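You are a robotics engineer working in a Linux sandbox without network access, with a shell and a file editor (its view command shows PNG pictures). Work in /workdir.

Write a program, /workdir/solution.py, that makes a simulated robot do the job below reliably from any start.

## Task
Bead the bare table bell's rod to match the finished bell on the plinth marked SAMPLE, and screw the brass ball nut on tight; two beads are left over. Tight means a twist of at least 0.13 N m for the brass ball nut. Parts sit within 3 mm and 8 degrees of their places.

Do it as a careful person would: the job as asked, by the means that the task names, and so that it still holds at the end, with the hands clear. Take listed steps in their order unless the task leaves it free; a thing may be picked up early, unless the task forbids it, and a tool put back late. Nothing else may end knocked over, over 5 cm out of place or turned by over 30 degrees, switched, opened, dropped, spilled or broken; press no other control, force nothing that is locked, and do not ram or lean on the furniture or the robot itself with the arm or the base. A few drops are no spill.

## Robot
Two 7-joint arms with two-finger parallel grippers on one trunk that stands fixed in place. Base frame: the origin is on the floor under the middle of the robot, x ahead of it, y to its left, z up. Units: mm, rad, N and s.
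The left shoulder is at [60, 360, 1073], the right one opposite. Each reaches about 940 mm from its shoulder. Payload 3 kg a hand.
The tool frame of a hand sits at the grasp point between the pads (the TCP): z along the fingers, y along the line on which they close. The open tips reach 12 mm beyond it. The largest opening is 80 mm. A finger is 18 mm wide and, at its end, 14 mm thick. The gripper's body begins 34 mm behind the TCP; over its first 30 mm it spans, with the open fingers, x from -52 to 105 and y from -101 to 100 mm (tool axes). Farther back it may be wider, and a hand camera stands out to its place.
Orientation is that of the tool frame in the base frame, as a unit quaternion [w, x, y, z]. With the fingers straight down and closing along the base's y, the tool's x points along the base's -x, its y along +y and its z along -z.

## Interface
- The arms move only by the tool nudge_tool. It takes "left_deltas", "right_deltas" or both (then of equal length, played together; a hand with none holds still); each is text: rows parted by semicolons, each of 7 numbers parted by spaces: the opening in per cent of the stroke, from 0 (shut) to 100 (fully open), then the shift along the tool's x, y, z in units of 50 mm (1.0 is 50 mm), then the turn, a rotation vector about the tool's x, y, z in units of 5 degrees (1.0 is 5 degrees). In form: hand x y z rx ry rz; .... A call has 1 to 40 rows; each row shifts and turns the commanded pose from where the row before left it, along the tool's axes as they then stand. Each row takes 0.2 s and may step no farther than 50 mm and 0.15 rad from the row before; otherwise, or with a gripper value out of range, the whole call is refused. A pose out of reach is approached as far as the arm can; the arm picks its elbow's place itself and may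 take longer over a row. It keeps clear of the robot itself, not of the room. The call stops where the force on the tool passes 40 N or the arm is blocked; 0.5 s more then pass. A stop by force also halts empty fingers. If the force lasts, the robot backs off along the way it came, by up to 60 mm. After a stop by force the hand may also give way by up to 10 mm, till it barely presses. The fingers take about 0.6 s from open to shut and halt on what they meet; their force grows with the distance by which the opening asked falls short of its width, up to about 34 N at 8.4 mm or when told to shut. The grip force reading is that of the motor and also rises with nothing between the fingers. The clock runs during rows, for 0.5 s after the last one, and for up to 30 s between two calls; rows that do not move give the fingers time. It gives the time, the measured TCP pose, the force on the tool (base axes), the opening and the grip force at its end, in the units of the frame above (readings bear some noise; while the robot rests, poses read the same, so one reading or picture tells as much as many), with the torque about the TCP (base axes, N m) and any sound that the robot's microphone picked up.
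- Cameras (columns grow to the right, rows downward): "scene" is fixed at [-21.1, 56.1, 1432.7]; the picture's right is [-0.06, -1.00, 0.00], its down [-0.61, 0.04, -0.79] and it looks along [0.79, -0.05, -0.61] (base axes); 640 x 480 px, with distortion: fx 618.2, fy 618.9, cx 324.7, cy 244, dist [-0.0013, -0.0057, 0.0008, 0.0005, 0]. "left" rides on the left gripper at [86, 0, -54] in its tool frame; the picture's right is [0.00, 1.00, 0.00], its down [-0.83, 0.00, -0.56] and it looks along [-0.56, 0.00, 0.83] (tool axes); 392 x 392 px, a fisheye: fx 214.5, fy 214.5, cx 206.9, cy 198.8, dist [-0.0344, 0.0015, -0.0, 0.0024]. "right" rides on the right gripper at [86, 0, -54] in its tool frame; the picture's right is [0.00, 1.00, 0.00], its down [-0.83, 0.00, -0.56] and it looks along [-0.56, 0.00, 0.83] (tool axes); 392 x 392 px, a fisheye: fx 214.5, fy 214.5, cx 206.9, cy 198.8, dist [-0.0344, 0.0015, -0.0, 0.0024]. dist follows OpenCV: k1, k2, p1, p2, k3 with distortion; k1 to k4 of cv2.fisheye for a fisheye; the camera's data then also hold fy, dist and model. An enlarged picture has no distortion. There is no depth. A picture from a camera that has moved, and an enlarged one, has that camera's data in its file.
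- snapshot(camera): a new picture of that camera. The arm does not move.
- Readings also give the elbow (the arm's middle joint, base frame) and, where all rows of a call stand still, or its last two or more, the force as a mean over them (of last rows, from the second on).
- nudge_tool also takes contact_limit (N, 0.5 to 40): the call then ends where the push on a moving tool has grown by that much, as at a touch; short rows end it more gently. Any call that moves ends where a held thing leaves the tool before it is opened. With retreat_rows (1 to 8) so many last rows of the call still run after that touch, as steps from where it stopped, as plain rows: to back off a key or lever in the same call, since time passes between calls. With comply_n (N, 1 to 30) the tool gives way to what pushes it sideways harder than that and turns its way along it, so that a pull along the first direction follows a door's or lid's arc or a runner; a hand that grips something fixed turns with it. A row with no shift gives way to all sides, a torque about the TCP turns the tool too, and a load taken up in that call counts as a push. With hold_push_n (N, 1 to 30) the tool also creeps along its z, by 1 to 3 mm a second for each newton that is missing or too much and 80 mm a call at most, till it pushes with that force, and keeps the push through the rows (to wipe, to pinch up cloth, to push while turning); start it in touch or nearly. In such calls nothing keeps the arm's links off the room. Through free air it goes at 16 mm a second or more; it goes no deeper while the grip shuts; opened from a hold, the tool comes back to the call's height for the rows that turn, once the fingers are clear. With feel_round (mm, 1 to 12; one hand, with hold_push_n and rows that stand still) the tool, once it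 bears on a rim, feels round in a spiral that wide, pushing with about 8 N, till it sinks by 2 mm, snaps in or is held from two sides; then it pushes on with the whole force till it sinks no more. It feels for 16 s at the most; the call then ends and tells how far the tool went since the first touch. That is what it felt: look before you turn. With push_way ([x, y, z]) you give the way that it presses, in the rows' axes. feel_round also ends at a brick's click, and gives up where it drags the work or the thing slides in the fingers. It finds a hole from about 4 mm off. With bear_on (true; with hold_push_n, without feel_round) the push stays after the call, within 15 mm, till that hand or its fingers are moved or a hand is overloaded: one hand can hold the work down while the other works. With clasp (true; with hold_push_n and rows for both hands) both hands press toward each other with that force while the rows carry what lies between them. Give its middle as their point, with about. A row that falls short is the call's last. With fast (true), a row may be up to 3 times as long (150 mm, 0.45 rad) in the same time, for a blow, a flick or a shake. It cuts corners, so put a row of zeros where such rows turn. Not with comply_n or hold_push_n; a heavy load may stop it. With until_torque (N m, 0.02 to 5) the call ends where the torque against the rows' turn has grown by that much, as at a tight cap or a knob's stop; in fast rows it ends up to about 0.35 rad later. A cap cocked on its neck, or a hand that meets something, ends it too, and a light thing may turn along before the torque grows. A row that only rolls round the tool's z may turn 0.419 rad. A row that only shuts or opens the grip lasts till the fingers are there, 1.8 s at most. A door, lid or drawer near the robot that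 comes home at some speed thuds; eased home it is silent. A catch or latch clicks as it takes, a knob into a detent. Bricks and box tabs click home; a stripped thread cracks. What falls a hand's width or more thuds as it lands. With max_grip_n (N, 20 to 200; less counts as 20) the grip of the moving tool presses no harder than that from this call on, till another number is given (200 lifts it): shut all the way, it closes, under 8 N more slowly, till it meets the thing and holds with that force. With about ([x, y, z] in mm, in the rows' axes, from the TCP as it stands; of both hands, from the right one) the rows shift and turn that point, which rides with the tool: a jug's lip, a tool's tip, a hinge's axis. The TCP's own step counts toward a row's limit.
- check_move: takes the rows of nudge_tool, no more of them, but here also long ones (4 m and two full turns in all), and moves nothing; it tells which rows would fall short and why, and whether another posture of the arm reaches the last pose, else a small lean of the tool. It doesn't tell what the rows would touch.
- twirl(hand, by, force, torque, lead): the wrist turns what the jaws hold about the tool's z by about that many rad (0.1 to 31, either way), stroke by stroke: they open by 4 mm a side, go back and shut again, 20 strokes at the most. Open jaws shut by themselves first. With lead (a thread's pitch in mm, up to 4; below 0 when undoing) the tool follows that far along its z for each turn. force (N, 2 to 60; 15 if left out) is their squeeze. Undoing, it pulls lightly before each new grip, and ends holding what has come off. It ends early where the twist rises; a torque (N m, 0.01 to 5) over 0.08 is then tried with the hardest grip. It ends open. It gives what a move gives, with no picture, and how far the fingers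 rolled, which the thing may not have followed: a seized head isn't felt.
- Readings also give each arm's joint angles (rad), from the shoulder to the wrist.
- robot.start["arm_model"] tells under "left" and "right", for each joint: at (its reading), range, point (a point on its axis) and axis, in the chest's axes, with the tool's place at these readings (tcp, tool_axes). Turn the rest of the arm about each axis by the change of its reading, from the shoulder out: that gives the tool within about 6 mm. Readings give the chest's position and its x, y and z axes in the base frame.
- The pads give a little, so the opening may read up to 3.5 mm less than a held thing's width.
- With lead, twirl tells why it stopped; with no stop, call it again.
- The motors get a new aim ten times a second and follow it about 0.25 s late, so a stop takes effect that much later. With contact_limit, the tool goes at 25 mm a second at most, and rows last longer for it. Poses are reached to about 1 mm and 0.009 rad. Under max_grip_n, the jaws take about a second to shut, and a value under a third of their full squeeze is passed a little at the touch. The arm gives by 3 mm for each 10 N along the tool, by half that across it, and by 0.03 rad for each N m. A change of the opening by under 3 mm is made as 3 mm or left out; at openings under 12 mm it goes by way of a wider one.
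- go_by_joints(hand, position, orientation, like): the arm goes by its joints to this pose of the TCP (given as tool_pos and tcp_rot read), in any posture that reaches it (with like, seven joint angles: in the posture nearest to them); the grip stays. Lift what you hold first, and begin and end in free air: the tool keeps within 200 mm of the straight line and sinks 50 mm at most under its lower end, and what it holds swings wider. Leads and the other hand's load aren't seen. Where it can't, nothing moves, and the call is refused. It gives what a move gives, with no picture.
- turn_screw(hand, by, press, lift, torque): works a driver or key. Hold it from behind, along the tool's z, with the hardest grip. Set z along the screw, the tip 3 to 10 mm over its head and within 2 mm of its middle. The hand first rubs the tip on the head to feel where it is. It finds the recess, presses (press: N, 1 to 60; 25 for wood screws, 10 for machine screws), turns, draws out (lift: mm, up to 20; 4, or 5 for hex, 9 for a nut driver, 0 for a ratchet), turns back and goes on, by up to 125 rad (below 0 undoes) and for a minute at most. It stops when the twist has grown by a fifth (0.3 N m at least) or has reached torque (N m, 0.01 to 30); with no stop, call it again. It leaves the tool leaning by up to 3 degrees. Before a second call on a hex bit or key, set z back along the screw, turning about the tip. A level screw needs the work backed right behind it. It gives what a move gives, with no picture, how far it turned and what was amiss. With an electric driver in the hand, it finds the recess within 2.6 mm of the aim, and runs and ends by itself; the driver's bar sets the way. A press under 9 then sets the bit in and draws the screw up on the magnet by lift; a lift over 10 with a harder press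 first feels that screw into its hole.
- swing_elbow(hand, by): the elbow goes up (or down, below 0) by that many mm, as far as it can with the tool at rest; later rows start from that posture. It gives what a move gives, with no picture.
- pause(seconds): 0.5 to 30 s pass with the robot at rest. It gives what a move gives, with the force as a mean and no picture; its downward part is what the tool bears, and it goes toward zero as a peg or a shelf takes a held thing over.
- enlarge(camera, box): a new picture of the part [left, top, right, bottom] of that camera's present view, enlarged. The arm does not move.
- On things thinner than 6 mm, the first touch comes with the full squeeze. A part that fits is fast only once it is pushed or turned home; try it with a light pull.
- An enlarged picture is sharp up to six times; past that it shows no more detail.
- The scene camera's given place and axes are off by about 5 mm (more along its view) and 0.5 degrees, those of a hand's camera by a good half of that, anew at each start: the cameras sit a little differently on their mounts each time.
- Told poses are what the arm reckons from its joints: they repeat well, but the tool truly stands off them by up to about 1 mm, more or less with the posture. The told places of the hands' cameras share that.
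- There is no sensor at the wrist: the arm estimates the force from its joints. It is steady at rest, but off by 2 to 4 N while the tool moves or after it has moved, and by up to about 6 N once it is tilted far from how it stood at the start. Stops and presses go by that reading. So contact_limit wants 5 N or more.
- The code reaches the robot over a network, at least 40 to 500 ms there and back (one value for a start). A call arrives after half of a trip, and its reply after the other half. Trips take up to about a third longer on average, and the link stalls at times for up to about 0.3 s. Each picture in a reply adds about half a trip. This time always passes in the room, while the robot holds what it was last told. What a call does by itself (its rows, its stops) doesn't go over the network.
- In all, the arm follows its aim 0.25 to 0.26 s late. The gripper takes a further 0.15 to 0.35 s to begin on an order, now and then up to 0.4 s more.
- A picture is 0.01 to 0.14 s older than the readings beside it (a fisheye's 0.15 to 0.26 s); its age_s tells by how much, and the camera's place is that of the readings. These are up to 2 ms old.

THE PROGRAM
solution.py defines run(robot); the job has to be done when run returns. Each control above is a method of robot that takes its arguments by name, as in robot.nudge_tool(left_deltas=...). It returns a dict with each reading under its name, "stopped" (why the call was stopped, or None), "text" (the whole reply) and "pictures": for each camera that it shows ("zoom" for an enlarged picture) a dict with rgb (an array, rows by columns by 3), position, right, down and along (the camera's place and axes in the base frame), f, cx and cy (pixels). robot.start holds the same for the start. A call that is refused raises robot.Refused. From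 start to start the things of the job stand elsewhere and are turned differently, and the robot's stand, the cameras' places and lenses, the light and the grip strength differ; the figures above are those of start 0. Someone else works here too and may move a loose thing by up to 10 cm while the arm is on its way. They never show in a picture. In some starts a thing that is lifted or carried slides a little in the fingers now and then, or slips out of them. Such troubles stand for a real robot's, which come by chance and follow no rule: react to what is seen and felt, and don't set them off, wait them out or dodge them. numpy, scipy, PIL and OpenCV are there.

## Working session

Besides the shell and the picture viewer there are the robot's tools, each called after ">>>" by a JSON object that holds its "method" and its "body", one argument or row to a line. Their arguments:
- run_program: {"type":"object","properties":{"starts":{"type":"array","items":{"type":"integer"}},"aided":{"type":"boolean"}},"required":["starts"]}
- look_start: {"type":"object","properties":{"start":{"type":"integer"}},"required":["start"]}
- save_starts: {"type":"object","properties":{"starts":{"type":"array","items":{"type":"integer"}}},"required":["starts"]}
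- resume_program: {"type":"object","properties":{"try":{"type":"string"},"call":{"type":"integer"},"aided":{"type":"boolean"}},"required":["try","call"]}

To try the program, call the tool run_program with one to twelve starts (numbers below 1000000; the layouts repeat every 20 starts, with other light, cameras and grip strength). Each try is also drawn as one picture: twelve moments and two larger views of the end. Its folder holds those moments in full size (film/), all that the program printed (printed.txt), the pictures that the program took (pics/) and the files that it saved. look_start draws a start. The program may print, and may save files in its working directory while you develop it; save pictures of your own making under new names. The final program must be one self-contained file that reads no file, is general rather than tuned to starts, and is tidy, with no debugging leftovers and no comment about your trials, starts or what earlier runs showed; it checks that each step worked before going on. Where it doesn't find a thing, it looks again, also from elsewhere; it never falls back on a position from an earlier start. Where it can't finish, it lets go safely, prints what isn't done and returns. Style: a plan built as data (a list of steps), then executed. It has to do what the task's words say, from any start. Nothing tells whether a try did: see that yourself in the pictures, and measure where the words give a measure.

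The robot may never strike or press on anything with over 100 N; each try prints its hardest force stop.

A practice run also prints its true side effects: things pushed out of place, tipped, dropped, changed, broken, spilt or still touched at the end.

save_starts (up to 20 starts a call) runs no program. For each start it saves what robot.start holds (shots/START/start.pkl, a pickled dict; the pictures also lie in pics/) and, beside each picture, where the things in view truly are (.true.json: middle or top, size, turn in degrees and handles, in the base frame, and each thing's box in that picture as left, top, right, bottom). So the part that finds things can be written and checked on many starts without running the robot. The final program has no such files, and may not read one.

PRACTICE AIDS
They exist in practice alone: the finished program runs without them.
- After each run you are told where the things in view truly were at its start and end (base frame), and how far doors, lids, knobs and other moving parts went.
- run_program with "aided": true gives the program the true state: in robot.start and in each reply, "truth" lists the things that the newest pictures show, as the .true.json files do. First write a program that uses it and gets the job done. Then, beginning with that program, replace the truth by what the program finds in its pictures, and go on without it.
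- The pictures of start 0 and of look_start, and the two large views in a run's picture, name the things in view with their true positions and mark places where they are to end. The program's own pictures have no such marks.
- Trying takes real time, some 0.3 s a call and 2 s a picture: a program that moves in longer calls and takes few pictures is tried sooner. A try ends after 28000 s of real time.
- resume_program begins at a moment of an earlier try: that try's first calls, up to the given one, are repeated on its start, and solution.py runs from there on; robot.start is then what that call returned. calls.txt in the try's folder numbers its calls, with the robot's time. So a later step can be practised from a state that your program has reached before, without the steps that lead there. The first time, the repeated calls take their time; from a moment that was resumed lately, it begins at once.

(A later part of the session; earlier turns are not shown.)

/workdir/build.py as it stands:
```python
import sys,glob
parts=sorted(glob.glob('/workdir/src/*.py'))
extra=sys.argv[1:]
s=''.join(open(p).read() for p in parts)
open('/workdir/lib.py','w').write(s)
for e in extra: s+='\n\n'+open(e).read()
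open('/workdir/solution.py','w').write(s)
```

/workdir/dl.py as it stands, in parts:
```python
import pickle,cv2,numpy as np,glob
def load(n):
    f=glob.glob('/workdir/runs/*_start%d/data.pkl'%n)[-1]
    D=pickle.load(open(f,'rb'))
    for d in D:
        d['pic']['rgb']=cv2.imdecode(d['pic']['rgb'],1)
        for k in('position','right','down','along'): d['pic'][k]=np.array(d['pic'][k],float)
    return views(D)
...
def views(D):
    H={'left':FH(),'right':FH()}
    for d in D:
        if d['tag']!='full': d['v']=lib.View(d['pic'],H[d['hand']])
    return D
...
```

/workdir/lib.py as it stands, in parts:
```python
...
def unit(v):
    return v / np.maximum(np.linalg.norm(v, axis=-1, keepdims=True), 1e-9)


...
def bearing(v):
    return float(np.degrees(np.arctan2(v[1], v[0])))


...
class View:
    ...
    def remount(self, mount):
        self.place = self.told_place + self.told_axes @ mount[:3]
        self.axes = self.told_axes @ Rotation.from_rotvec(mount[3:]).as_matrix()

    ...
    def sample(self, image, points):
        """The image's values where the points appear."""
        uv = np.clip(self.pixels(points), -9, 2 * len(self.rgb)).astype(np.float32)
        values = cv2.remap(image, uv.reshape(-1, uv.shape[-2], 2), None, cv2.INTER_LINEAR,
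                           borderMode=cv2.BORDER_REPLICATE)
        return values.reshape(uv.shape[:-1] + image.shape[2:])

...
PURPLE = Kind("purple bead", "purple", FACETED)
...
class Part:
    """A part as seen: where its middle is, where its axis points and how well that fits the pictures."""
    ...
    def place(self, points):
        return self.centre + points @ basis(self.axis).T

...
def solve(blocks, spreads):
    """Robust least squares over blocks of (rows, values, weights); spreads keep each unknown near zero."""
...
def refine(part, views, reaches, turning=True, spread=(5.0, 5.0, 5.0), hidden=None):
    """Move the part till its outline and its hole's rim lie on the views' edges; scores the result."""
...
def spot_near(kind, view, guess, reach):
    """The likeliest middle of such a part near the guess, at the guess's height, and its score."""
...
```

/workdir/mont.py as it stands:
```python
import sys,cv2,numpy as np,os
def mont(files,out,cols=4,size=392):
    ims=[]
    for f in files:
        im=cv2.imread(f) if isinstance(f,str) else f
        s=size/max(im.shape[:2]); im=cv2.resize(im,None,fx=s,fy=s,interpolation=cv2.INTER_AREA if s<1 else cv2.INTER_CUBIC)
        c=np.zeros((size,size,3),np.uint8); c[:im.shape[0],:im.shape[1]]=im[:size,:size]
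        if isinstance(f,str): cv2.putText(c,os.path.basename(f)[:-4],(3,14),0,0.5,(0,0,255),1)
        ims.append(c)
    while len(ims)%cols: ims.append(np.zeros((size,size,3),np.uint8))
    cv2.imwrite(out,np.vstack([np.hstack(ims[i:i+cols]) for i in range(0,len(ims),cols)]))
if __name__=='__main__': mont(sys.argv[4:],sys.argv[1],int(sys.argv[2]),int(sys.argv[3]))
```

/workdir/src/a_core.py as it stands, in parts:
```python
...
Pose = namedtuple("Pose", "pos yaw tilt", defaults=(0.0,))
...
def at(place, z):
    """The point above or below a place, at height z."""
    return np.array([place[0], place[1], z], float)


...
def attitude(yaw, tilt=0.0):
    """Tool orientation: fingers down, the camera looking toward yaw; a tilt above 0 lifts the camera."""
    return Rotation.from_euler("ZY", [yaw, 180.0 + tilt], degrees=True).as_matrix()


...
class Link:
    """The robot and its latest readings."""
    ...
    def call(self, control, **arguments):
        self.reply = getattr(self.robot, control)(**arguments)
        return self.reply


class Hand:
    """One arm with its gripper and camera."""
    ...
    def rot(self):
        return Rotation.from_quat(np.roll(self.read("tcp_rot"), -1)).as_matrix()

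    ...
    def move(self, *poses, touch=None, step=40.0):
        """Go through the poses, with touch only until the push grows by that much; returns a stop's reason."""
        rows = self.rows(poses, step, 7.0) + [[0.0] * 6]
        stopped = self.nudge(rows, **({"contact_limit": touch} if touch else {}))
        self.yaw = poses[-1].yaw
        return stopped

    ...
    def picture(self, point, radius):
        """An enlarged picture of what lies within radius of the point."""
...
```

View /workdir/v/a.png

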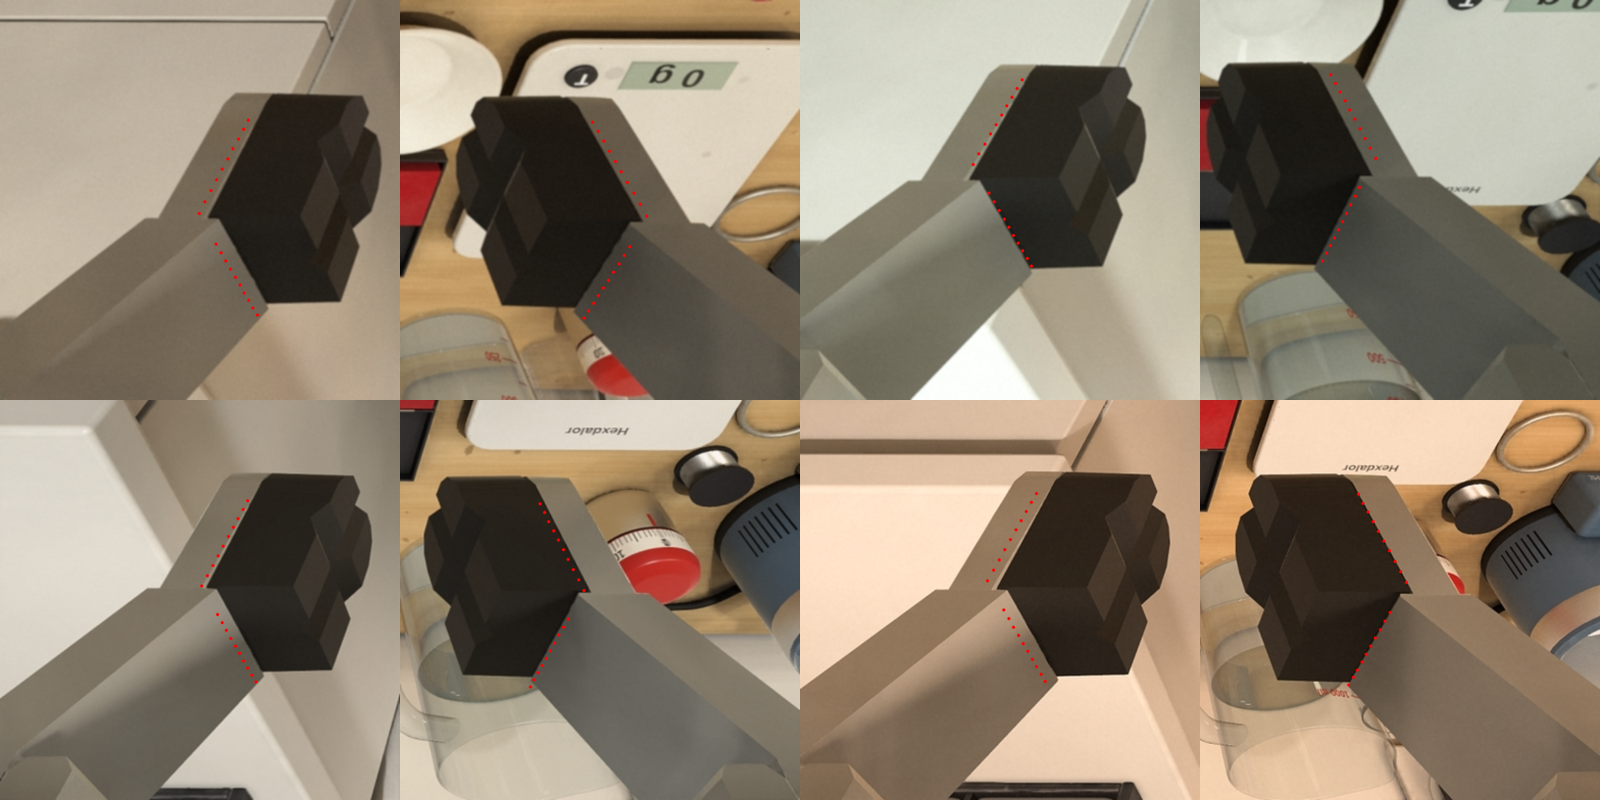

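```bash
cd /workdir && cat > dev/common.py <<'E'
import pickle
np.set_printoptions(precision=2,suppress=True,linewidth=170)
class Spy:
    """records pictures with truth"""
    def __init__(s,robot): s._r=robot; s.D=[]; s.T={}; s.tag=''; s.last=robot.start
    def __getattr__(s,k):
        a=getattr(s._r,k)
        if not callable(a) or k in('Refused','check_move'): return a
        def f(**kw):
            z=a(**kw)
            if k=='enlarge':
                p=dict(z['pictures']['zoom']); p['rgb']=cv2.imencode('.png',p['rgb'])[1]; h=kw['camera']; r=s.last
                s.D.append(dict(tag=s.tag,hand=h,pic=p,truth=z.get('truth'),t=r['t'],
                    pose=(np.array(r.get(h+'_tool_pos',[0,0,0])),Rotation.from_quat(np.roll(r.get(h+'_tcp_rot',[1,0,0,0]),-1)).as_matrix()),width=r.get(h+'_width'),q=r.get(h+'_joint angles')))
            elif 'right_tool_pos' in z: s.last=z
            return z
        return f
    def save(s): pickle.dump(s.D,open('data.pkl','wb'))
    def true(s,name): return [t for t in s._r.snapshot(camera='scene')['truth'] if name in t['name']]
E
cat > dev/kin.py <<'E'
def run(robot):
    S=Spy(robot); L=Link(S); R=Hand(L,'right'); Lf=Hand(L,'left')
    S.tag='finger'
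    for s in(-1,1): R.picture(R.pos+R.rot@[9,s*47,-3],12)
    Lf.move(Pose(np.array([430,430,1050.]),0))
    P=np.array([t for t in robot.start['truth'] if 'purple' in t['name']][0]['centre'],float)
    R.move(Pose(at(P,975),-60)); 
    S.tag='yaw'
    for yaw in list(range(-60,211,30))+[120,30,-60]:
        R.move(Pose(at(P,815),yaw)); R.picture(P,18)
    S.tag='shift'
    for yaw in (30,120):
        R.move(Pose(at(P,815),yaw))
        for d in([0,0,0],[0,25,0],[0,-25,0],[25,0,0],[-25,0,0],[0,0,-30],[0,0,0]):
            R.move(Pose(at(P,815)+attitude(yaw)@d,yaw)); R.picture(P,18)
        R.picture(P,18)
    for d in S.D: d['at']=P
    S.save()
E
python3 build.py dev/common.py dev/kin.py
```

```text
(no output)
```

>>> {"method": "run_program", "body": {
  "starts": [47,48],
  "aided": true
}}

```text
start 47: the program crashed; ended at 3 s after 3 calls; force stops 0; side effects: none; picture: runs/019_start47/film.png
truly, at the start (base frame, mm): bare table bell middle [546.0, -99.0, 835.0], turned 83.0 degrees; brass collar middle [504.0, 223.0, 765.0], turned 47.0 degrees; large red bead middle [561.0, 211.0, 771.0], turned 63.0 degrees; white disc bead middle [507.0, 161.0, 765.0], turned -53.0 degrees; teal faceted bead middle [643.0, 63.0, 770.0], turned 127.0 degrees; white disc bead middle [593.0, -24.0, 773.0], turned -124.0 degrees; small yellow bead middle [420.0, 63.0, 767.0], turned -115.0 degrees; brass ball nut middle [617.0, 183.0, 770.0], turned 74.0 degrees; finished sample bell middle [558.0, -237.0, 868.0], turned -81.0 degrees; sample plinth middle [558.0, -237.0, 773.0], turned -81.0 degrees; trinket dish middle [705.0, -145.0, 772.0], turned -90.0 degrees; small blue bead middle [471.0, -9.0, 775.0], turned -90.0 degrees; gift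 tag middle [730.0, -262.0, 760.0], turned 0.0 degrees; trinket dish middle [705.0, -25.0, 772.0], turned -90.0 degrees; green bead board middle [525.0, 45.0, 764.0], turned -90.0 degrees; rubber stamp middle [815.0, -125.0, 799.0], turned 0.0 degrees
truly, at the end (base frame, mm): bare table bell middle [546.0, -99.0, 835.0], turned 83.0 degrees; brass collar middle [504.0, 223.0, 765.0], turned 47.0 degrees; large red bead middle [561.0, 211.0, 771.0], turned 63.0 degrees; white disc bead middle [507.0, 161.0, 765.0], turned -53.0 degrees; teal faceted bead middle [643.0, 63.0, 770.0], turned 127.0 degrees; white disc bead middle [593.0, -24.0, 773.0], turned -124.0 degrees; small yellow bead middle [420.0, 63.0, 767.0], turned -115.0 degrees; brass ball nut middle [617.0, 183.0, 770.0], turned 74.0 degrees; finished sample bell middle [558.0, -237.0, 868.0], turned -81.0 degrees; sample plinth middle [558.0, -237.0, 773.0], turned -81.0 degrees; trinket dish middle [705.0, -145.0, 772.0], turned -90.0 degrees; small blue bead middle [471.0, -9.0, 775.0], turned -90.0 degrees; gift tag middle [730.0, -262.0, 760.0], turned 0.0 degrees; trinket dish middle [705.0, -25.0, 772.0], turned -90.0 degrees; green bead board middle [525.0, 45.0, 764.0], turned -90.0 degrees; rubber stamp middle [815.0, -125.0, 799.0], turned 0.0 degrees
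Traceback (most recent call last):
  File "solution.py", line 554, in run
    P=np.array([t for t in robot.start['truth'] if 'purple' in t['name']][0]['centre'],float)
               ~~~~~~~~~~~~~~~~~~~~~~~~~~~~~~~~~~~~~~~~~~~~~~~~~~~~~~~~~~^^^
IndexError: list index out of range

start 48: the program ran to its end; ended at 62 s after 62 calls; force stops 0; side effects: none; picture: runs/019_start48/film.png
truly, at the start (base frame, mm): bare table bell middle [593.0, -219.0, 835.0], turned -67.0 degrees; brass collar middle [521.0, -79.0, 765.0], turned -149.0 degrees; large red bead middle [707.0, 106.0, 771.0], turned 4.0 degrees; white disc bead middle [551.0, -13.0, 773.0], turned 158.0 degrees; teal faceted bead middle [719.0, -82.0, 770.0], turned -50.0 degrees; white disc bead middle [685.0, -136.0, 773.0], turned -54.0 degrees; small yellow bead middle [589.0, -38.0, 775.0], turned -161.0 degrees; brass ball nut middle [738.0, 12.0, 770.0], turned 13.0 degrees; finished sample bell middle [656.0, -356.0, 868.0], turned -91.0 degrees; purple faceted bead middle [625.0, -1.0, 778.0], turned -90.0 degrees; sample plinth middle [656.0, -356.0, 773.0], turned -91.0 degrees; green bead board middle [625.0, -55.0, 764.0], turned -90.0 degrees; small blue bead middle [571.0, -109.0, 775.0], turned -90.0 degrees; trinket dish middle [805.0, -245.0, 772.0], turned -90.0 degrees; gift tag middle [830.0, -362.0, 760.0], turned 0.0 degrees; trinket dish middle [805.0, -125.0, 772.0], turned -90.0 degrees
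truly, at the end (base frame, mm): bare table bell middle [593.0, -219.0, 835.0], turned -67.0 degrees; brass collar middle [521.0, -79.0, 765.0], turned -149.0 degrees; large red bead middle [707.0, 106.0, 771.0], turned 4.0 degrees; white disc bead middle [551.0, -13.0, 773.0], turned 158.0 degrees; teal faceted bead middle [719.0, -82.0, 770.0], turned -50.0 degrees; white disc bead middle [685.0, -136.0, 773.0], turned -54.0 degrees; small yellow bead middle [589.0, -38.0, 775.0], turned -161.0 degrees; brass ball nut middle [738.0, 12.0, 770.0], turned 13.0 degrees; purple faceted bead middle [625.0, -1.0, 778.0], turned -90.0 degrees; green bead board middle [625.0, -55.0, 764.0], turned -90.0 degrees; small blue bead middle [571.0, -109.0, 775.0], turned -90.0 degrees; kitchen scale tare button middle [794.0, -25.0, 779.0], slid to -0.0 (shut 0.0, open 2.0); trinket dish middle [805.0, -125.0, 772.0], turned -90.0 degrees; kitchen scale middle [880.0, 30.0, 769.0], turned -90.0 degrees; trinket dish middle [805.0, -245.0, 772.0], turned -90.0 degrees; ink pad middle [924.0, -130.0, 767.0], turned -90.0 degrees
truly, parts that move: kitchen scale tare button slides from 0 (shut) to 2 (open) mm: -0 at the start, -0 to -0 on the way, -0 at the end
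```

```bash
cd /workdir && cat >> src/c_parts.py <<'E'


# ---------------------------------------------------------------- where the hands' cameras really sit

def pad_edges(hand, side):
    """Two edges of an open finger's black pad, each as points and its direction, in the base frame."""
    run = np.linspace(0.0, 1.0, 10)[:, None]
    lines = (([9.0, 48.55, -4.0], [0.0, 0.0, 11.0]), ([-7.0, 46.15, -6.0], [14.0, 0.0, 0.0]))
    return [(hand.pos + (np.multiply(first, [1, side, 1]) + run * way) @ hand.rot.T, hand.rot @ way)
            for first, way in lines]


def place_camera(hand, views):
    """The camera's shift from its told place, found by the open fingers' pads; views are one for each finger."""
    edges = []
    for side, view in zip((-1, 1), views):
        for points, way in pad_edges(hand, side):
            normals = unit(np.cross(points - view.place, way))
            edges.append((view, points, normals * np.sign(side * normals[0] @ hand.rot[:, 1])))
    steps = np.arange(-10.0, 10.1, 0.8)
    shifts = np.stack(np.meshgrid(steps, steps, steps), axis=-1).reshape(-1, 1, 3)
    contrast = [np.median(view.sample(view.tones, points + 0.9 * normals - shifts)[..., 0]
                          - view.sample(view.tones, points - 0.9 * normals - shifts)[..., 0], axis=1)
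                for view, points, normals in edges]
    fits = np.minimum(contrast, 0.2).sum(axis=0)
    shift = shifts[np.argmax(fits - 1e-3 * np.linalg.norm(shifts[:, 0], axis=1)), 0]
    for reach in (1.5, 0.6, 0.4):
        blocks = [(normals, *view.edges(points - shift, normals, reach)) for view, points, normals in edges]
        shift = shift - solve(blocks, [5.0] * 3)
    if min(np.median(block[2]) for block in blocks) < 0.5 or max(np.median(abs(block[1])) for block in blocks) > 0.2:
        return None
    return views[0].told_axes.T @ shift
E
python3 build.py
cat > t_kin.py <<'E'
from dl import *
from lib import *
np.set_printoptions(precision=2,suppress=True,linewidth=160)
class HH:
    def __init__(s,d): s.pos,s.rot=d['pose']
def cam(D,h='right'):
    F=[d for d in D if d['tag']=='finger' and d['hand']==h][:2]
    return place_camera(HH(F[0]),[d['v'] for d in F])
if __name__=='__main__':
  M=pickle.load(open('mounts.pkl','rb'))
  for n in M:
    D=load(n,'018'); print(n,cam(D),cam(D,'left'),M[n][:3],np.degrees(M[n][3:]))
  D=load(48,'019'); m=np.r_[cam(D),0,0,0]; print(m)
  for d in D[2:]:
    v=d['v']; v.remount(m); c,s=spot_near(PURPLE,v,d['at'],8)
    p=refine(Part(PURPLE,c),[v],(2,1.2,.8,.8),turning=False)
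    P=v.place+(p.centre-v.place)*(778-v.place[2])/(p.centre[2]-v.place[2]); R=d['pose'][1]
    print(d['tag'],round(bearing(-R[:,0])),(P-d['at'])[:2],'tool',(R.T@(P-d['at']))[:2],'size3d',p.centre-d['at'],np.array(d['q']))
E
sed -i "s/def load(n):/def load(n,run='*'):/; s#glob.glob('/workdir/runs/\*_start%d/data.pkl'%n)\[-1\]#sorted(glob.glob('/workdir/runs/%s_start%d/data.pkl'%(run,n)))[-1]#" dl.py; python3 t_kin.py
```

```text
40 [-2.37 -0.97  5.13] [0.42 1.13 6.78] [-2.43 -0.54  5.99] [ 0.21  0.05 -0.14]
44 [3.38 1.73 2.42] [-1.69 -1.92  2.97] [3.04 3.54 1.92] [0.53 0.05 0.33]
47 [0.36 0.02 1.12] [ 0.39 -3.04  3.59] [ 0.57 -0.32  0.59] [ 0.22  0.07 -0.22]
48 [-0.38  1.14  3.65] [2.4  0.35 5.02] [-0.07  1.73  3.67] [ 0.2   0.17 -0.05]
49 [-0.18 -0.89  1.99] [0.38 0.7  3.54] [-0.73 -0.41  1.81] [ 0.04  0.11 -0.07]
50 [-1.84 -1.6   5.23] [-0.71 -0.96  7.02] [-2.17 -3.    4.84] [-0.18  0.06  0.18]
[-0.3   1.18  3.57  0.    0.    0.  ]
yaw -60 [-1.33  1.54] tool [ 2.   -0.38] size3d [-0.8   0.59 -1.19] [ 0.45  0.71  0.13  1.72 -0.12  0.71  1.68]
yaw -30 [-1.52  0.76] tool [ 1.7  -0.11] size3d [-0.79  0.33 -0.92] [ 0.37  0.73  0.22  1.71 -0.22  0.73  1.22]
yaw 0 [-1.08 -0.43] tool [ 1.08 -0.43] size3d [-0.52 -0.43 -0.61] [ 0.29  0.74  0.31  1.72 -0.31  0.73  0.75]
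yaw 30 [-0.47 -0.8 ] tool [ 0.81 -0.46] size3d [-0.02 -0.54 -0.56] [ 0.19  0.76  0.42  1.71 -0.42  0.76  0.29]
yaw 60 [ 0.42 -1.21] tool [ 0.83 -0.97] size3d [ 0.89 -0.41 -1.  ] [ 0.12  0.79  0.5   1.7  -0.51  0.78 -0.17]
yaw 90 [ 1.02 -0.88] tool [ 0.88 -1.02] size3d [ 1.03 -0.07 -0.87] [ 0.05  0.83  0.59  1.69 -0.59  0.81 -0.66]
yaw 120 [ 2.   -0.55] tool [ 1.48 -1.46] size3d [ 1.54  0.27 -1.03] [-0.02  0.87  0.68  1.68 -0.69  0.85 -1.13]
yaw 150 [1.76 0.6 ] tool [ 1.22 -1.41] size3d [ 1.16  0.96 -0.76] [-0.07  0.91  0.75  1.68 -0.77  0.88 -1.61]
yaw -180 [1.72 1.4 ] tool [ 1.72 -1.4 ] size3d [ 0.89  1.41 -0.9 ] [-0.13  0.95  0.83  1.67 -0.86  0.93 -2.1 ]
yaw -150 [1.44 1.89] tool [ 2.19 -0.9 ] size3d [ 0.98  1.62 -0.58] [-0.17  0.99  0.89  1.67 -0.92  0.96 -2.6 ]
yaw 120 [ 2.02 -0.68] tool [ 1.59 -1.42] size3d [ 1.52  0.2  -1.08] [-0.03  0.87  0.69  1.68 -0.7   0.85 -1.13]
yaw 30 [-0.3  -1.18] tool [ 0.85 -0.87] size3d [ 0.34 -0.81 -0.81] [ 0.19  0.77  0.42  1.71 -0.43  0.76  0.3 ]
yaw -60 [-1.09  1.23] tool [ 1.61 -0.33] size3d [-0.64  0.45 -0.99] [ 0.46  0.71  0.12  1.72 -0.11  0.71  1.68]
shift 30 [-0.71 -0.43] tool [ 0.83 -0.01] size3d [-0.1  -0.07 -0.78] [ 0.2   0.77  0.41  1.7  -0.41  0.76  0.29]
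shift 30 [-1.12 -0.74] tool [ 1.34 -0.08] size3d [ 0.06 -0.46 -1.24] [ 0.24  0.77  0.41  1.71 -0.42  0.76  0.33]
shift 30 [-0.11 -1.45] tool [ 0.82 -1.2 ] size3d [ 0.55 -0.76 -0.98] [ 0.17  0.76  0.4   1.71 -0.41  0.75  0.25]
shift 30 [-1.48 -1.06] tool [ 1.82 -0.18] size3d [-0.61 -0.56 -0.86] [ 0.16  0.71  0.43  1.81 -0.43  0.72  0.31]
shift 30 [ 0.06 -0.72] tool [ 0.31 -0.65] size3d [ 0.41 -0.51 -0.63] [ 0.21  0.83  0.42  1.58 -0.42  0.82  0.27]
shift 30 [-0.45 -0.63] tool [ 0.7  -0.32] size3d [-0.07 -0.41 -0.64] [ 0.18  0.71  0.44  1.72 -0.4   0.8   0.29]
shift 30 [-0.67 -1.1 ] tool [ 1.13 -0.62] size3d [-0.2  -0.83 -0.59] [ 0.2   0.77  0.41  1.71 -0.42  0.76  0.3 ]
shift 30 [-0.52 -0.91] tool [ 0.9  -0.53] size3d [-0.1  -0.67 -0.52] [ 0.2   0.77  0.41  1.71 -0.42  0.76  0.3 ]
shift 120 [ 1.77 -0.32] tool [ 1.16 -1.37] size3d [ 1.33  0.46 -0.96] [-0.02  0.87  0.68  1.68 -0.69  0.84 -1.13]
shift 120 [ 1.46 -0.54] tool [ 1.2  -0.99] size3d [ 1.25  0.37 -0.97] [-0.06  0.81  0.69  1.8  -0.7   0.79 -1.11]
shift 120 [ 2.13 -0.61] tool [ 1.6  -1.54] size3d [ 1.5  -0.02 -0.89] [ 0.02  0.93  0.67  1.56 -0.68  0.9  -1.17]
shift 120 [ 1.9  -1.05] tool [ 1.85 -1.12] size3d [ 1.17  0.22 -1.21] [-0.05  0.86  0.67  1.69 -0.68  0.84 -1.17]
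shift 120 [ 1.52 -0.3 ] tool [ 1.02 -1.17] size3d [ 1.    0.6  -1.65] [ 0.01  0.88  0.69  1.67 -0.7   0.86 -1.09]
shift 120 [ 1.85 -1.36] tool [ 2.1  -0.93] size3d [-1.03  3.7  -8.51] [-0.05  0.82  0.72  1.7  -0.67  0.89 -1.14]
shift 120 [ 1.53 -1.29] tool [ 1.88 -0.68] size3d [ 0.95 -0.29 -1.25] [-0.02  0.87  0.68  1.68 -0.69  0.85 -1.13]
shift 120 [ 1.99 -0.86] tool [ 1.74 -1.3 ] size3d [ 1.58 -0.13 -0.9 ] [-0.02  0.87  0.68  1.68 -0.69  0.85 -1.13]
```

```bash
cd /workdir && cat > t_kin2.py <<'E'
from t_kin import *
np.set_printoptions(precision=4,suppress=True,linewidth=190)
D=load(48,'019'); m=np.r_[cam(D),0,0,0]
for i in (5,13,15,21,22,8,12,23,29,30):
    d=D[i];v=d['v']; v.remount(m); c,s=spot_near(PURPLE,v,d['at'],8)
    p=refine(Part(PURPLE,c),[v],(2,1.2,.8,.8),turning=False)
    loc=(p.centre-v.place)@v.axes
    print(i,d['t'],v.told_place,v.told_axes[:,0],v.told_axes[:,2],'cam xy',loc[:2]/loc[2]*125,d['pic']['age_s'],d['pose'][0],round(p.edge,2))
E
python3 t_kin2.py; sed -n 20,70p runs/019_start48/calls.txt | cut -c1-110 | tail -12
```

```text
5 13.5 [550.7 -44.4 869.1] [-0.502   0.8649 -0.0002] [ 0.4886  0.2834 -0.8252] cam xy [ 0.1016 18.4692] 0.184 [625.1  -1.4 815.2] 0.84
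13 32.7 [551.4 -44.2 868.8] [-0.5018  0.865  -0.0046] [ 0.4887  0.2791 -0.8265] cam xy [ 0.2914 18.4152] 0.188 [625.3  -1.3 815.1] 0.86
15 40.9 [551.6 -43.1 869. ] [-0.499   0.8666  0.0053] [ 0.4854  0.2845 -0.8267] cam xy [-0.357 17.761] 0.191 [625.7  -0.5 815. ] 0.86
21 48.5 [550.4 -43.6 868.6] [-0.4988  0.8667 -0.0065] [ 0.4884  0.2748 -0.8282] cam xy [-0.019 19.178] 0.202 [624.8  -1.2 814.3] 0.86
22 48.5 [550.4 -43.7 868.6] [-0.4988  0.8668 -0.0065] [ 0.4885  0.2749 -0.8282] cam xy [ 0.1652 19.3799] 0.192 [624.8  -1.2 814.3] 0.85
8 19.5 [668.1 -75.3 869.1] [-0.8674 -0.4978  0.0009] [-0.2802  0.4866 -0.8274] cam xy [-0.8872 18.3736] 0.193 [624.6  -0.9 815.3] 0.75
12 29.1 [669.1 -75.7 868.1] [-0.8677 -0.497  -0.0001] [-0.2824  0.4931 -0.8228] cam xy [ 0.0317 18.578 ] 0.18 [625.4  -0.7 815.1] 0.74
23 53.4 [668.5 -75.7 868.7] [-0.8679 -0.4968 -0.0025] [-0.2782  0.4903 -0.826 ] cam xy [-0.214  18.9916] 0.18 [625.4  -1.1 815.2] 0.73
29 61.1 [668.4 -75.6 868.3] [-0.8666 -0.4989 -0.0005] [-0.2804  0.4879 -0.8266] cam xy [ 0.0593 18.7564] 0.181 [625.   -0.7 814.4] 0.76
30 61.1 [668.5 -75.8 868.4] [-0.8667 -0.4987 -0.0005] [-0.2803  0.4879 -0.8267] cam xy [-0.5811 18.9748] 0.195 [625.   -0.7 814.4] 0.74
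51 54.8 s enlarge
52 56.0 s nudge_tool
53 56.1 s enlarge
54 57.2 s nudge_tool
55 57.4 s enlarge
56 58.7 s nudge_tool
57 58.8 s enlarge
58 59.9 s nudge_tool
59 60.0 s enlarge
60 61.1 s nudge_tool
61 61.2 s enlarge
62 61.4 s enlarge
```

```bash
cd /workdir && cat > dev/kin.py <<'E'
def run(robot):
    S=Spy(robot); L=Link(S); R=Hand(L,'right'); Lf=Hand(L,'left')
    S.tag='finger'
    for s in(-1,1): R.picture(R.pos+R.rot@[9,s*47,-3],12)
    Lf.move(Pose(np.array([430,430,1050.]),0))
    P=np.array([625,-1,778.])
    R.move(Pose(at(P,975),30)); 
    for yaw in (30,120):
        R.move(Pose(at(P,815),yaw)); S.tag='a%d'%yaw
        for i in range(5): R.picture(P,18)
        L.call('pause',seconds=2); S.tag='b%d'%yaw
        for i in range(4): R.picture(P,18)
    S.tag='finger2'
    for i in range(3):
        for s in(-1,1): R.picture(R.pos+R.rot@[9,s*47,-3],12)
    for d in S.D: d['at']=P
    S.save()
E
python3 build.py dev/common.py dev/kin.py
```

```text
(no output)
```

>>> {"method": "run_program", "body": {
  "starts": [48]
}}

```text
start 48: the program ran to its end; ended at 21 s after 32 calls; force stops 0; side effects: none; picture: runs/020_start48/film.png
truly, at the start (base frame, mm): bare table bell middle [593.0, -219.0, 835.0], turned -67.0 degrees; brass collar middle [521.0, -79.0, 765.0], turned -149.0 degrees; large red bead middle [707.0, 106.0, 771.0], turned 4.0 degrees; white disc bead middle [551.0, -13.0, 773.0], turned 158.0 degrees; teal faceted bead middle [719.0, -82.0, 770.0], turned -50.0 degrees; white disc bead middle [685.0, -136.0, 773.0], turned -54.0 degrees; small yellow bead middle [589.0, -38.0, 775.0], turned -161.0 degrees; brass ball nut middle [738.0, 12.0, 770.0], turned 13.0 degrees; finished sample bell middle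 [656.0, -356.0, 868.0], turned -91.0 degrees; purple faceted bead middle [625.0, -1.0, 778.0], turned -90.0 degrees; sample plinth middle [656.0, -356.0, 773.0], turned -91.0 degrees; green bead board middle [625.0, -55.0, 764.0], turned -90.0 degrees; small blue bead middle [571.0, -109.0, 775.0], turned -90.0 degrees; trinket dish middle [805.0, -245.0, 772.0], turned -90.0 degrees; gift tag middle [830.0, -362.0, 760.0], turned 0.0 degrees; trinket dish middle [805.0, -125.0, 772.0], turned -90.0 degrees
truly, at the end (base frame, mm): bare table bell middle [593.0, -219.0, 835.0], turned -67.0 degrees; brass collar middle [521.0, -79.0, 765.0], turned -149.0 degrees; large red bead middle [707.0, 106.0, 771.0], turned 4.0 degrees; white disc bead middle [551.0, -13.0, 773.0], turned 158.0 degrees; teal faceted bead middle [719.0, -82.0, 770.0], turned -50.0 degrees; white disc bead middle [685.0, -136.0, 773.0], turned -54.0 degrees; small yellow bead middle [589.0, -38.0, 775.0], turned -161.0 degrees; brass ball nut middle [738.0, 12.0, 770.0], turned 13.0 degrees; purple faceted bead middle [625.0, -1.0, 778.0], turned -90.0 degrees; green bead board middle [625.0, -55.0, 764.0], turned -90.0 degrees; small blue bead middle [571.0, -109.0, 775.0], turned -90.0 degrees; kitchen scale tare button middle [794.0, -25.0, 779.0], slid to -0.0 (shut 0.0, open 2.0); trinket dish middle [805.0, -125.0, 772.0], turned -90.0 degrees; kitchen scale middle [880.0, 30.0, 769.0], turned -90.0 degrees; trinket dish middle [805.0, -245.0, 772.0], turned -90.0 degrees; ink pad middle [924.0, -130.0, 767.0], turned -90.0 degrees
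truly, parts that move: kitchen scale tare button slides from 0 (shut) to 2 (open) mm: -0 at the start, -0 to -0 on the way, -0 at the end
```

```bash
cd /workdir && cat > t_kin2.py <<'E'
from t_kin import *
np.set_printoptions(precision=4,suppress=True,linewidth=190)
D=load(48,'020'); m=np.r_[cam(D),0,0,0]; print(m)
for d in D[2:-6]:
    v=d['v']; v.remount(m); c,s=spot_near(PURPLE,v,d['at'],8)
    p=refine(Part(PURPLE,c),[v],(2,1.2,.8,.8),turning=False)
    loc=(p.centre-v.place)@v.axes
    print(d['tag'],v.told_place,v.told_axes[:,0],'cam xy',loc[:2]/loc[2]*125,d['pic']['age_s'],round(v.f,1),v.middle,round(p.edge,2))
for i in (-6,-4,-2): print(place_camera(HH(D[i]),[D[i]['v'],D[i+1]['v']]))
E
python3 t_kin2.py
```

```text
[-0.3021  1.1826  3.5726  0.      0.      0.    ]
a30 [551.1 -43.5 868.6] [-0.5034  0.864   0.0008] cam xy [-0.619 18.258] 0.181 1213.9 [207.1  -1. ] 0.87
a30 [551.1 -43.6 868.7] [-0.5033  0.8641  0.0008] cam xy [-0.6121 18.1607] 0.195 1213.9 [207.1  -1. ] 0.87
a30 [551.1 -43.6 868.7] [-0.5033  0.8641  0.0009] cam xy [-0.5138 18.1049] 0.182 1213.9 [207.1  -1. ] 0.87
a30 [551.2 -43.6 868.8] [-0.5033  0.8641  0.0009] cam xy [-0.4837 18.0183] 0.173 1213.9 [207.1  -1. ] 0.85
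a30 [551.2 -43.6 868.8] [-0.5033  0.8641  0.0008] cam xy [-0.4687 17.9876] 0.197 1213.9 [207.1  -1. ] 0.87
b30 [551.2 -43.6 868.8] [-0.5033  0.8641  0.0008] cam xy [-0.4973 18.0126] 0.19 1213.9 [207.1  -1. ] 0.87
b30 [551.2 -43.6 868.8] [-0.5033  0.8641  0.0009] cam xy [-0.4636 18.0318] 0.204 1213.9 [207.1  -1. ] 0.87
b30 [551.2 -43.6 868.8] [-0.5033  0.8641  0.0009] cam xy [-0.4789 18.0092] 0.194 1213.9 [207.1  -1. ] 0.87
b30 [551.2 -43.6 868.8] [-0.5033  0.8641  0.0009] cam xy [-0.4988 18.0099] 0.185 1213.9 [207.1  -1. ] 0.87
a120 [668.9 -75.7 868.7] [-0.8661 -0.4999 -0.0022] cam xy [-0.3167 19.1361] 0.186 1213.9 [201.5  -7.1] 0.75
a120 [668.9 -75.8 868.7] [-0.8664 -0.4993 -0.0021] cam xy [ 0.0592 19.2814] 0.19 1213.9 [201.5  -7.1] 0.74
a120 [668.8 -75.8 868.6] [-0.8666 -0.499  -0.0021] cam xy [-0.0292 19.4213] 0.204 1213.9 [201.5  -7.1] 0.74
a120 [668.8 -75.7 868.6] [-0.8666 -0.499  -0.0021] cam xy [-0.0212 19.4043] 0.195 1213.9 [201.5  -7.1] 0.74
a120 [668.8 -75.7 868.6] [-0.8667 -0.4989 -0.0021] cam xy [-0.0363 19.3914] 0.185 1213.9 [201.5  -7.1] 0.74
b120 [668.8 -75.7 868.7] [-0.8667 -0.4989 -0.0022] cam xy [-0.0018 19.3421] 0.201 1213.9 [201.5  -7.1] 0.73
b120 [668.8 -75.7 868.7] [-0.8667 -0.4989 -0.0021] cam xy [-0.0153 19.3434] 0.195 1213.9 [201.5  -7.1] 0.74
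b120 [668.8 -75.7 868.7] [-0.8667 -0.4989 -0.0021] cam xy [-0.0147 19.3596] 0.185 1213.9 [201.5  -7.1] 0.74
b120 [668.8 -75.7 868.7] [-0.8667 -0.4989 -0.0022] cam xy [ 0.003  19.3361] 0.189 1213.9 [201.5  -7.1] 0.74
[0.8145 1.6013 3.6959]
[0.8137 1.6003 3.7048]
[0.8158 1.5967 3.6913]
```

```bash
cd /workdir; cat > t_kin3.py <<'E'
from t_kin import *
from mont import mont
np.set_printoptions(precision=4,suppress=True,linewidth=190)
D=load(48,'020'); ims=[]
for i in (0,1,-2,-1):
    d=D[i]; v=d['v']; p,R=d['pose']; print(R.T@(v.told_place-p),(R.T@v.told_axes).ravel(),v.f,v.middle,d['width'],p); ims.append(v.rgb[...,::-1].copy())
mont(ims,'v/a.png',4,392)
E
python3 t_kin3.py
```

```text
[ 85.7      0.4924 -53.8011] [ 0.0014 -0.8265 -0.563   1.      0.0005  0.0019 -0.0013 -0.563   0.8265] 765.9 [ 659.6 -144.9] 79.9 [ 589.8 -295.3 1119.6]
[ 85.7      0.4924 -53.8011] [ 0.0014 -0.8265 -0.5629  1.      0.0005  0.0019 -0.0013 -0.5629  0.8265] 781.2 [-261.7 -148.8] 79.9 [ 589.8 -295.3 1119.6]
[ 86.0749  -0.3305 -53.6508] [ 0.0005 -0.8265 -0.5629  1.      0.0011 -0.0007  0.0011 -0.5629  0.8265] 765.9 [ 659.6 -144.9] 79.9 [625.7  -1.3 814.9]
[ 86.0749  -0.3305 -53.6508] [ 0.0005 -0.8265 -0.5629  1.      0.0011 -0.0007  0.0012 -0.5629  0.8265] 781.2 [-261.7 -148.8] 79.9 [625.7  -1.3 814.9]
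```

View /workdir/v/a.png

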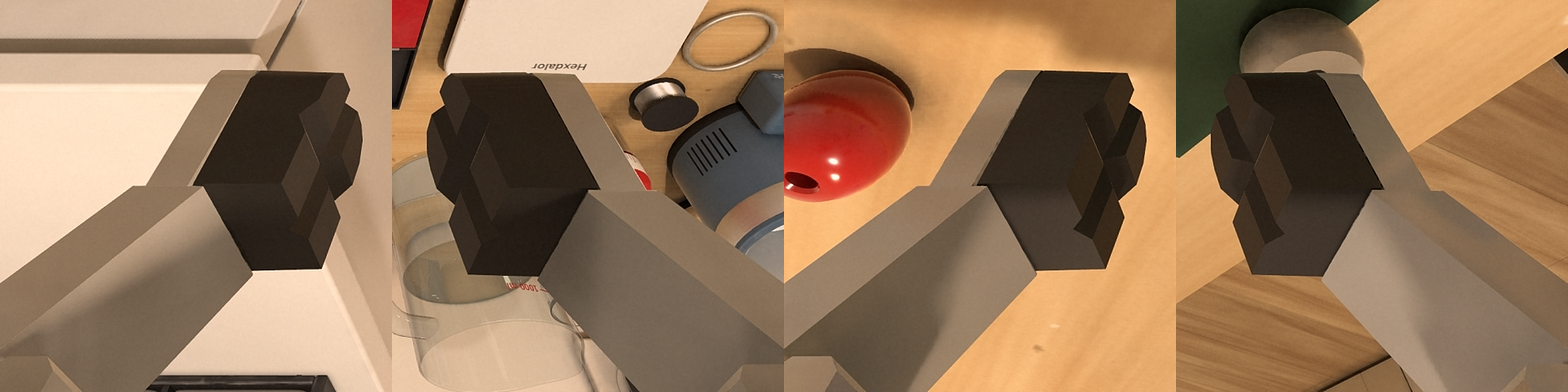

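```bash
cd /workdir && cat > t_kin3.py <<'E'
from t_kin import *
np.set_printoptions(precision=2,suppress=True,linewidth=190)
A=np.array([[0,-.8265,-.5629],[1,0,0],[0,-.5629,.8265]])
for run,n in(('019',48),('018',47)):
  D=load(n,run)
  for d in D:
    if d['hand']!='right' or d['tag']=='survey': continue
    v=d['v']; p,R=d['pose']; Rc=v.told_axes@A.T
    tcp=v.told_place-Rc@[86,0,-54]
    print(d['tag'],round(bearing(-R[:,0])),p,'world',p-tcp,'tool',Rc.T@(p-tcp),'rot',np.degrees(Rotation.from_matrix(R@Rc.T).as_rotvec()))
E
python3 t_kin3.py
```

```text
finger 0 [ 589.8 -295.3 1119.6] world [-0.31 -0.68  0.19] tool [ 0.31 -0.68 -0.19] rot [-0.07  0.   -0.08]
finger 0 [ 589.8 -295.3 1119.6] world [-0.3  -0.68  0.2 ] tool [ 0.3  -0.68 -0.2 ] rot [-0.07 -0.   -0.08]
yaw -60 [625.7  -0.7 815.2] world [-0.09 -0.64  0.23] tool [-0.51 -0.4  -0.23] rot [-0.13  0.09  0.03]
yaw -30 [625.1  -1.  814.4] world [-0.28 -0.64  0.1 ] tool [-0.08 -0.69 -0.1 ] rot [-0.13  0.01 -0.03]
yaw 0 [624.9  -0.9 815.6] world [-0.28 -0.27  0.17] tool [ 0.28 -0.27 -0.18] rot [-0.01 -0.03  0.03]
yaw 30 [625.1  -1.4 815.2] world [-0.09 -0.22 -0.1 ] tool [ 0.19 -0.14  0.1 ] rot [-0.03  0.01  0.14]
yaw 60 [624.9  -0.9 815.1] world [-0.35 -0.2   0.25] tool [ 0.35  0.21 -0.25] rot [-0.04 -0.02  0.02]
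yaw 90 [625.   -1.1 815. ] world [-0.29 -0.16  0.19] tool [ 0.16  0.29 -0.19] rot [0.09 0.02 0.02]
yaw 120 [624.6  -0.9 815.3] world [-0.69 -0.08  0.34] tool [-0.27  0.64 -0.34] rot [0.01 0.06 0.05]
yaw 150 [625.3  -1.3 814.6] world [-0.65 -0.38  0.03] tool [-0.37  0.65 -0.03] rot [-0.01  0.1  -0.05]
yaw -180 [624.8  -1.2 815. ] world [-0.75 -0.41  0.27] tool [-0.75  0.41 -0.27] rot [-0.02  0.05  0.04]
yaw -150 [624.3  -0.7 815.3] world [-0.78 -0.35  0.37] tool [-0.85 -0.1  -0.37] rot [-0.12  0.04 -0.  ]
yaw 120 [625.4  -0.7 815.1] world [-0.78  0.07  0.43] tool [-0.46  0.64 -0.43] rot [ 0.    0.16 -0.06]
yaw 30 [625.3  -1.3 815.1] world [-0.6  -0.03  0.3 ] tool [ 0.53  0.27 -0.3 ] rot [0.01 0.07 0.01]
yaw -60 [625.4  -1.1 815. ] world [-0.41 -0.33  0.32] tool [-0.08 -0.52 -0.32] rot [-0.06  0.02 -0.06]
shift 30 [625.7  -0.5 815. ] world [-0.27 -0.55  0.02] tool [ 0.51 -0.34 -0.03] rot [-0.06  0.   -0.03]
shift 30 [612.1  20.5 815. ] world [-0.3  -0.04  0.28] tool [ 0.28  0.12 -0.28] rot [0.07 0.03 0.03]
shift 30 [637.4 -22.8 814.1] world [-0.19 -0.23 -0.01] tool [ 0.28 -0.1   0.01] rot [0.05 0.01 0.04]
shift 30 [604.  -13.4 816. ] world [-0.26 -0.2   0.47] tool [ 0.33 -0.05 -0.47] rot [-0.03 -0.12  0.01]
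shift 30 [645.9  11.3 815. ] world [-0.42 -0.06 -0.08] tool [0.39 0.16 0.09] rot [-0.07  0.   -0.02]
shift 30 [624.6  -0.6 845.5] world [-0.14 -0.07  0.48] tool [ 0.16  0.01 -0.48] rot [ 0.05 -0.04  0.03]
shift 30 [624.8  -1.2 814.3] world [-0.17 -0.1  -0.04] tool [ 0.2  -0.    0.04] rot [-0.06  0.03 -0.01]
shift 30 [624.8  -1.2 814.3] world [-0.18 -0.01 -0.05] tool [0.16 0.08 0.05] rot [-0.07  0.03 -0.01]
shift 120 [625.4  -1.1 815.2] world [-0.47 -0.15  0.42] tool [-0.1   0.48 -0.42] rot [-0.02  0.04 -0.04]
shift 120 [602.9 -13.7 814.6] world [-0.83 -0.28  0.12] tool [-0.17  0.85 -0.12] rot [-0.04  0.06 -0.04]
shift 120 [646.6  11.7 814.5] world [-0.56  0.22  0.11] tool [-0.47  0.37 -0.1 ] rot [-0.09  0.04 -0.01]
shift 120 [638.  -23.  814.9] world [-0.18 -0.19 -0.  ] tool [0.07 0.25 0.  ] rot [-0.03  0.05  0.  ]
shift 120 [612.2  21.5 815.4] world [-0.74 -0.14  0.31] tool [-0.24  0.71 -0.31] rot [-0.01  0.03 -0.02]
shift 120 [625.   -1.4 845.4] world [-0.33 -0.37  0.47] tool [ 0.16  0.47 -0.47] rot [ 0.02  0.11 -0.01]
shift 120 [625.   -0.7 814.4] world [-0.53  0.36  0.12] tool [-0.58  0.27 -0.12] rot [ 0.05  0.13 -0.03]
shift 120 [625.   -0.7 814.4] world [-0.64  0.56  0.02] tool [-0.8   0.27 -0.02] rot [ 0.06  0.13 -0.02]
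finger 0 [ 561.5 -176.7 1084.9] world [ 0.75 -0.38  0.44] tool [-0.75 -0.38 -0.44] rot [-0.06 -0.05 -0.02]
finger 0 [ 561.5 -176.7 1084.9] world [ 0.76 -0.38  0.45] tool [-0.76 -0.38 -0.46] rot [-0.06 -0.05 -0.02]
cal -60 [525.6  99.4 975.5] world [ 0.46 -0.27  0.32] tool [-0.47  0.26 -0.32] rot [-0.14 -0.12 -0.07]
cal 10 [525.2  98.8 974.7] world [0.72 0.14 0.14] tool [-0.73  0.01 -0.15] rot [-0.15 -0.12 -0.02]
cal 80 [525.   98.9 974.9] world [ 0.81  0.36 -0.13] tool [-0.5  -0.74  0.13] rot [ 0.02 -0.09 -0.08]
cal 150 [525.3  99.1 974.5] world [ 0.45  0.04 -0.22] tool [ 0.37 -0.26  0.22] rot [-0.03  0.01 -0.02]
cal 10 [525.6  99.2 974.7] world [0.88 0.08 0.08] tool [-0.76 -0.08 -0.44] rot [-0.04 -0.15 -0.09]
cal 10 [524.7  98.4 975.7] world [ 1.02 -0.54  1.04] tool [-1.14 -0.7  -0.77] rot [-0.04 -0.06 -0.08]
cal -60 [525.5  98.7 859.9] world [ 0.6  -0.52  0.29] tool [-0.75  0.26 -0.29] rot [-0.15 -0.07 -0.05]
cal 10 [524.4  99.1 859.8] world [ 0.86 -0.12  0.4 ] tool [-0.82 -0.26 -0.4 ] rot [ 0.01 -0.15 -0.03]
cal 80 [525.1  99.  859.1] world [ 0.31 -0.27 -0.05] tool [ 0.21 -0.35  0.05] rot [-0.01  0.02 -0.08]
cal 150 [525.5  99.4 860.7] world [0.23 0.   0.08] tool [ 0.19 -0.11 -0.08] rot [-0.06 -0.07  0.05]
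cal -60 [525.6  98.8 814.3] world [ 0.45 -0.39  0.23] tool [-0.56  0.2  -0.23] rot [-0.13 -0.13 -0.07]
cal 10 [524.9  99.5 815.1] world [ 1.09 -0.04  0.15] tool [-1.07 -0.23 -0.15] rot [-0.1  -0.12  0.04]
cal 80 [524.9  99.4 814.6] world [1.05 0.07 0.14] tool [-0.25 -1.02 -0.14] rot [-0.09 -0.13 -0.01]
cal 150 [525.1  99.  815.1] world [ 0.55 -0.64 -0.23] tool [0.8  0.28 0.22] rot [-0.03 -0.1  -0.01]
bell -30 [546.7 -99.2 984.8] world [ 0.95 -0.42  0.22] tool [-1.03  0.11 -0.23] rot [-0.1  -0.15 -0.13]
tip -30 [545.8 -98.9 940.8] world [ 0.62 -0.68  0.75] tool [-0.87 -0.28 -0.75] rot [-0.15 -0.01 -0.05]
tip 60 [545.9 -98.1 939.6] world [ 0.92 -0.03  0.14] tool [-0.43 -0.81 -0.14] rot [ 0.03 -0.07 -0.03]
tip 150 [545.9 -99.8 939.9] world [0.59 0.11 0.15] tool [ 0.45 -0.39 -0.14] rot [-0.04 -0.03 -0.15]
sample -10 [ 449.3 -217.4  975.3] world [ 0.84 -0.08  0.53] tool [-0.83  0.07 -0.54] rot [-0.06 -0.15 -0.04]
sample 50 [ 487.3 -321.5  974.9] world [ 0.89 -0.07  0.21] tool [-0.52 -0.72 -0.21] rot [-0.02 -0.09 -0.01]
```

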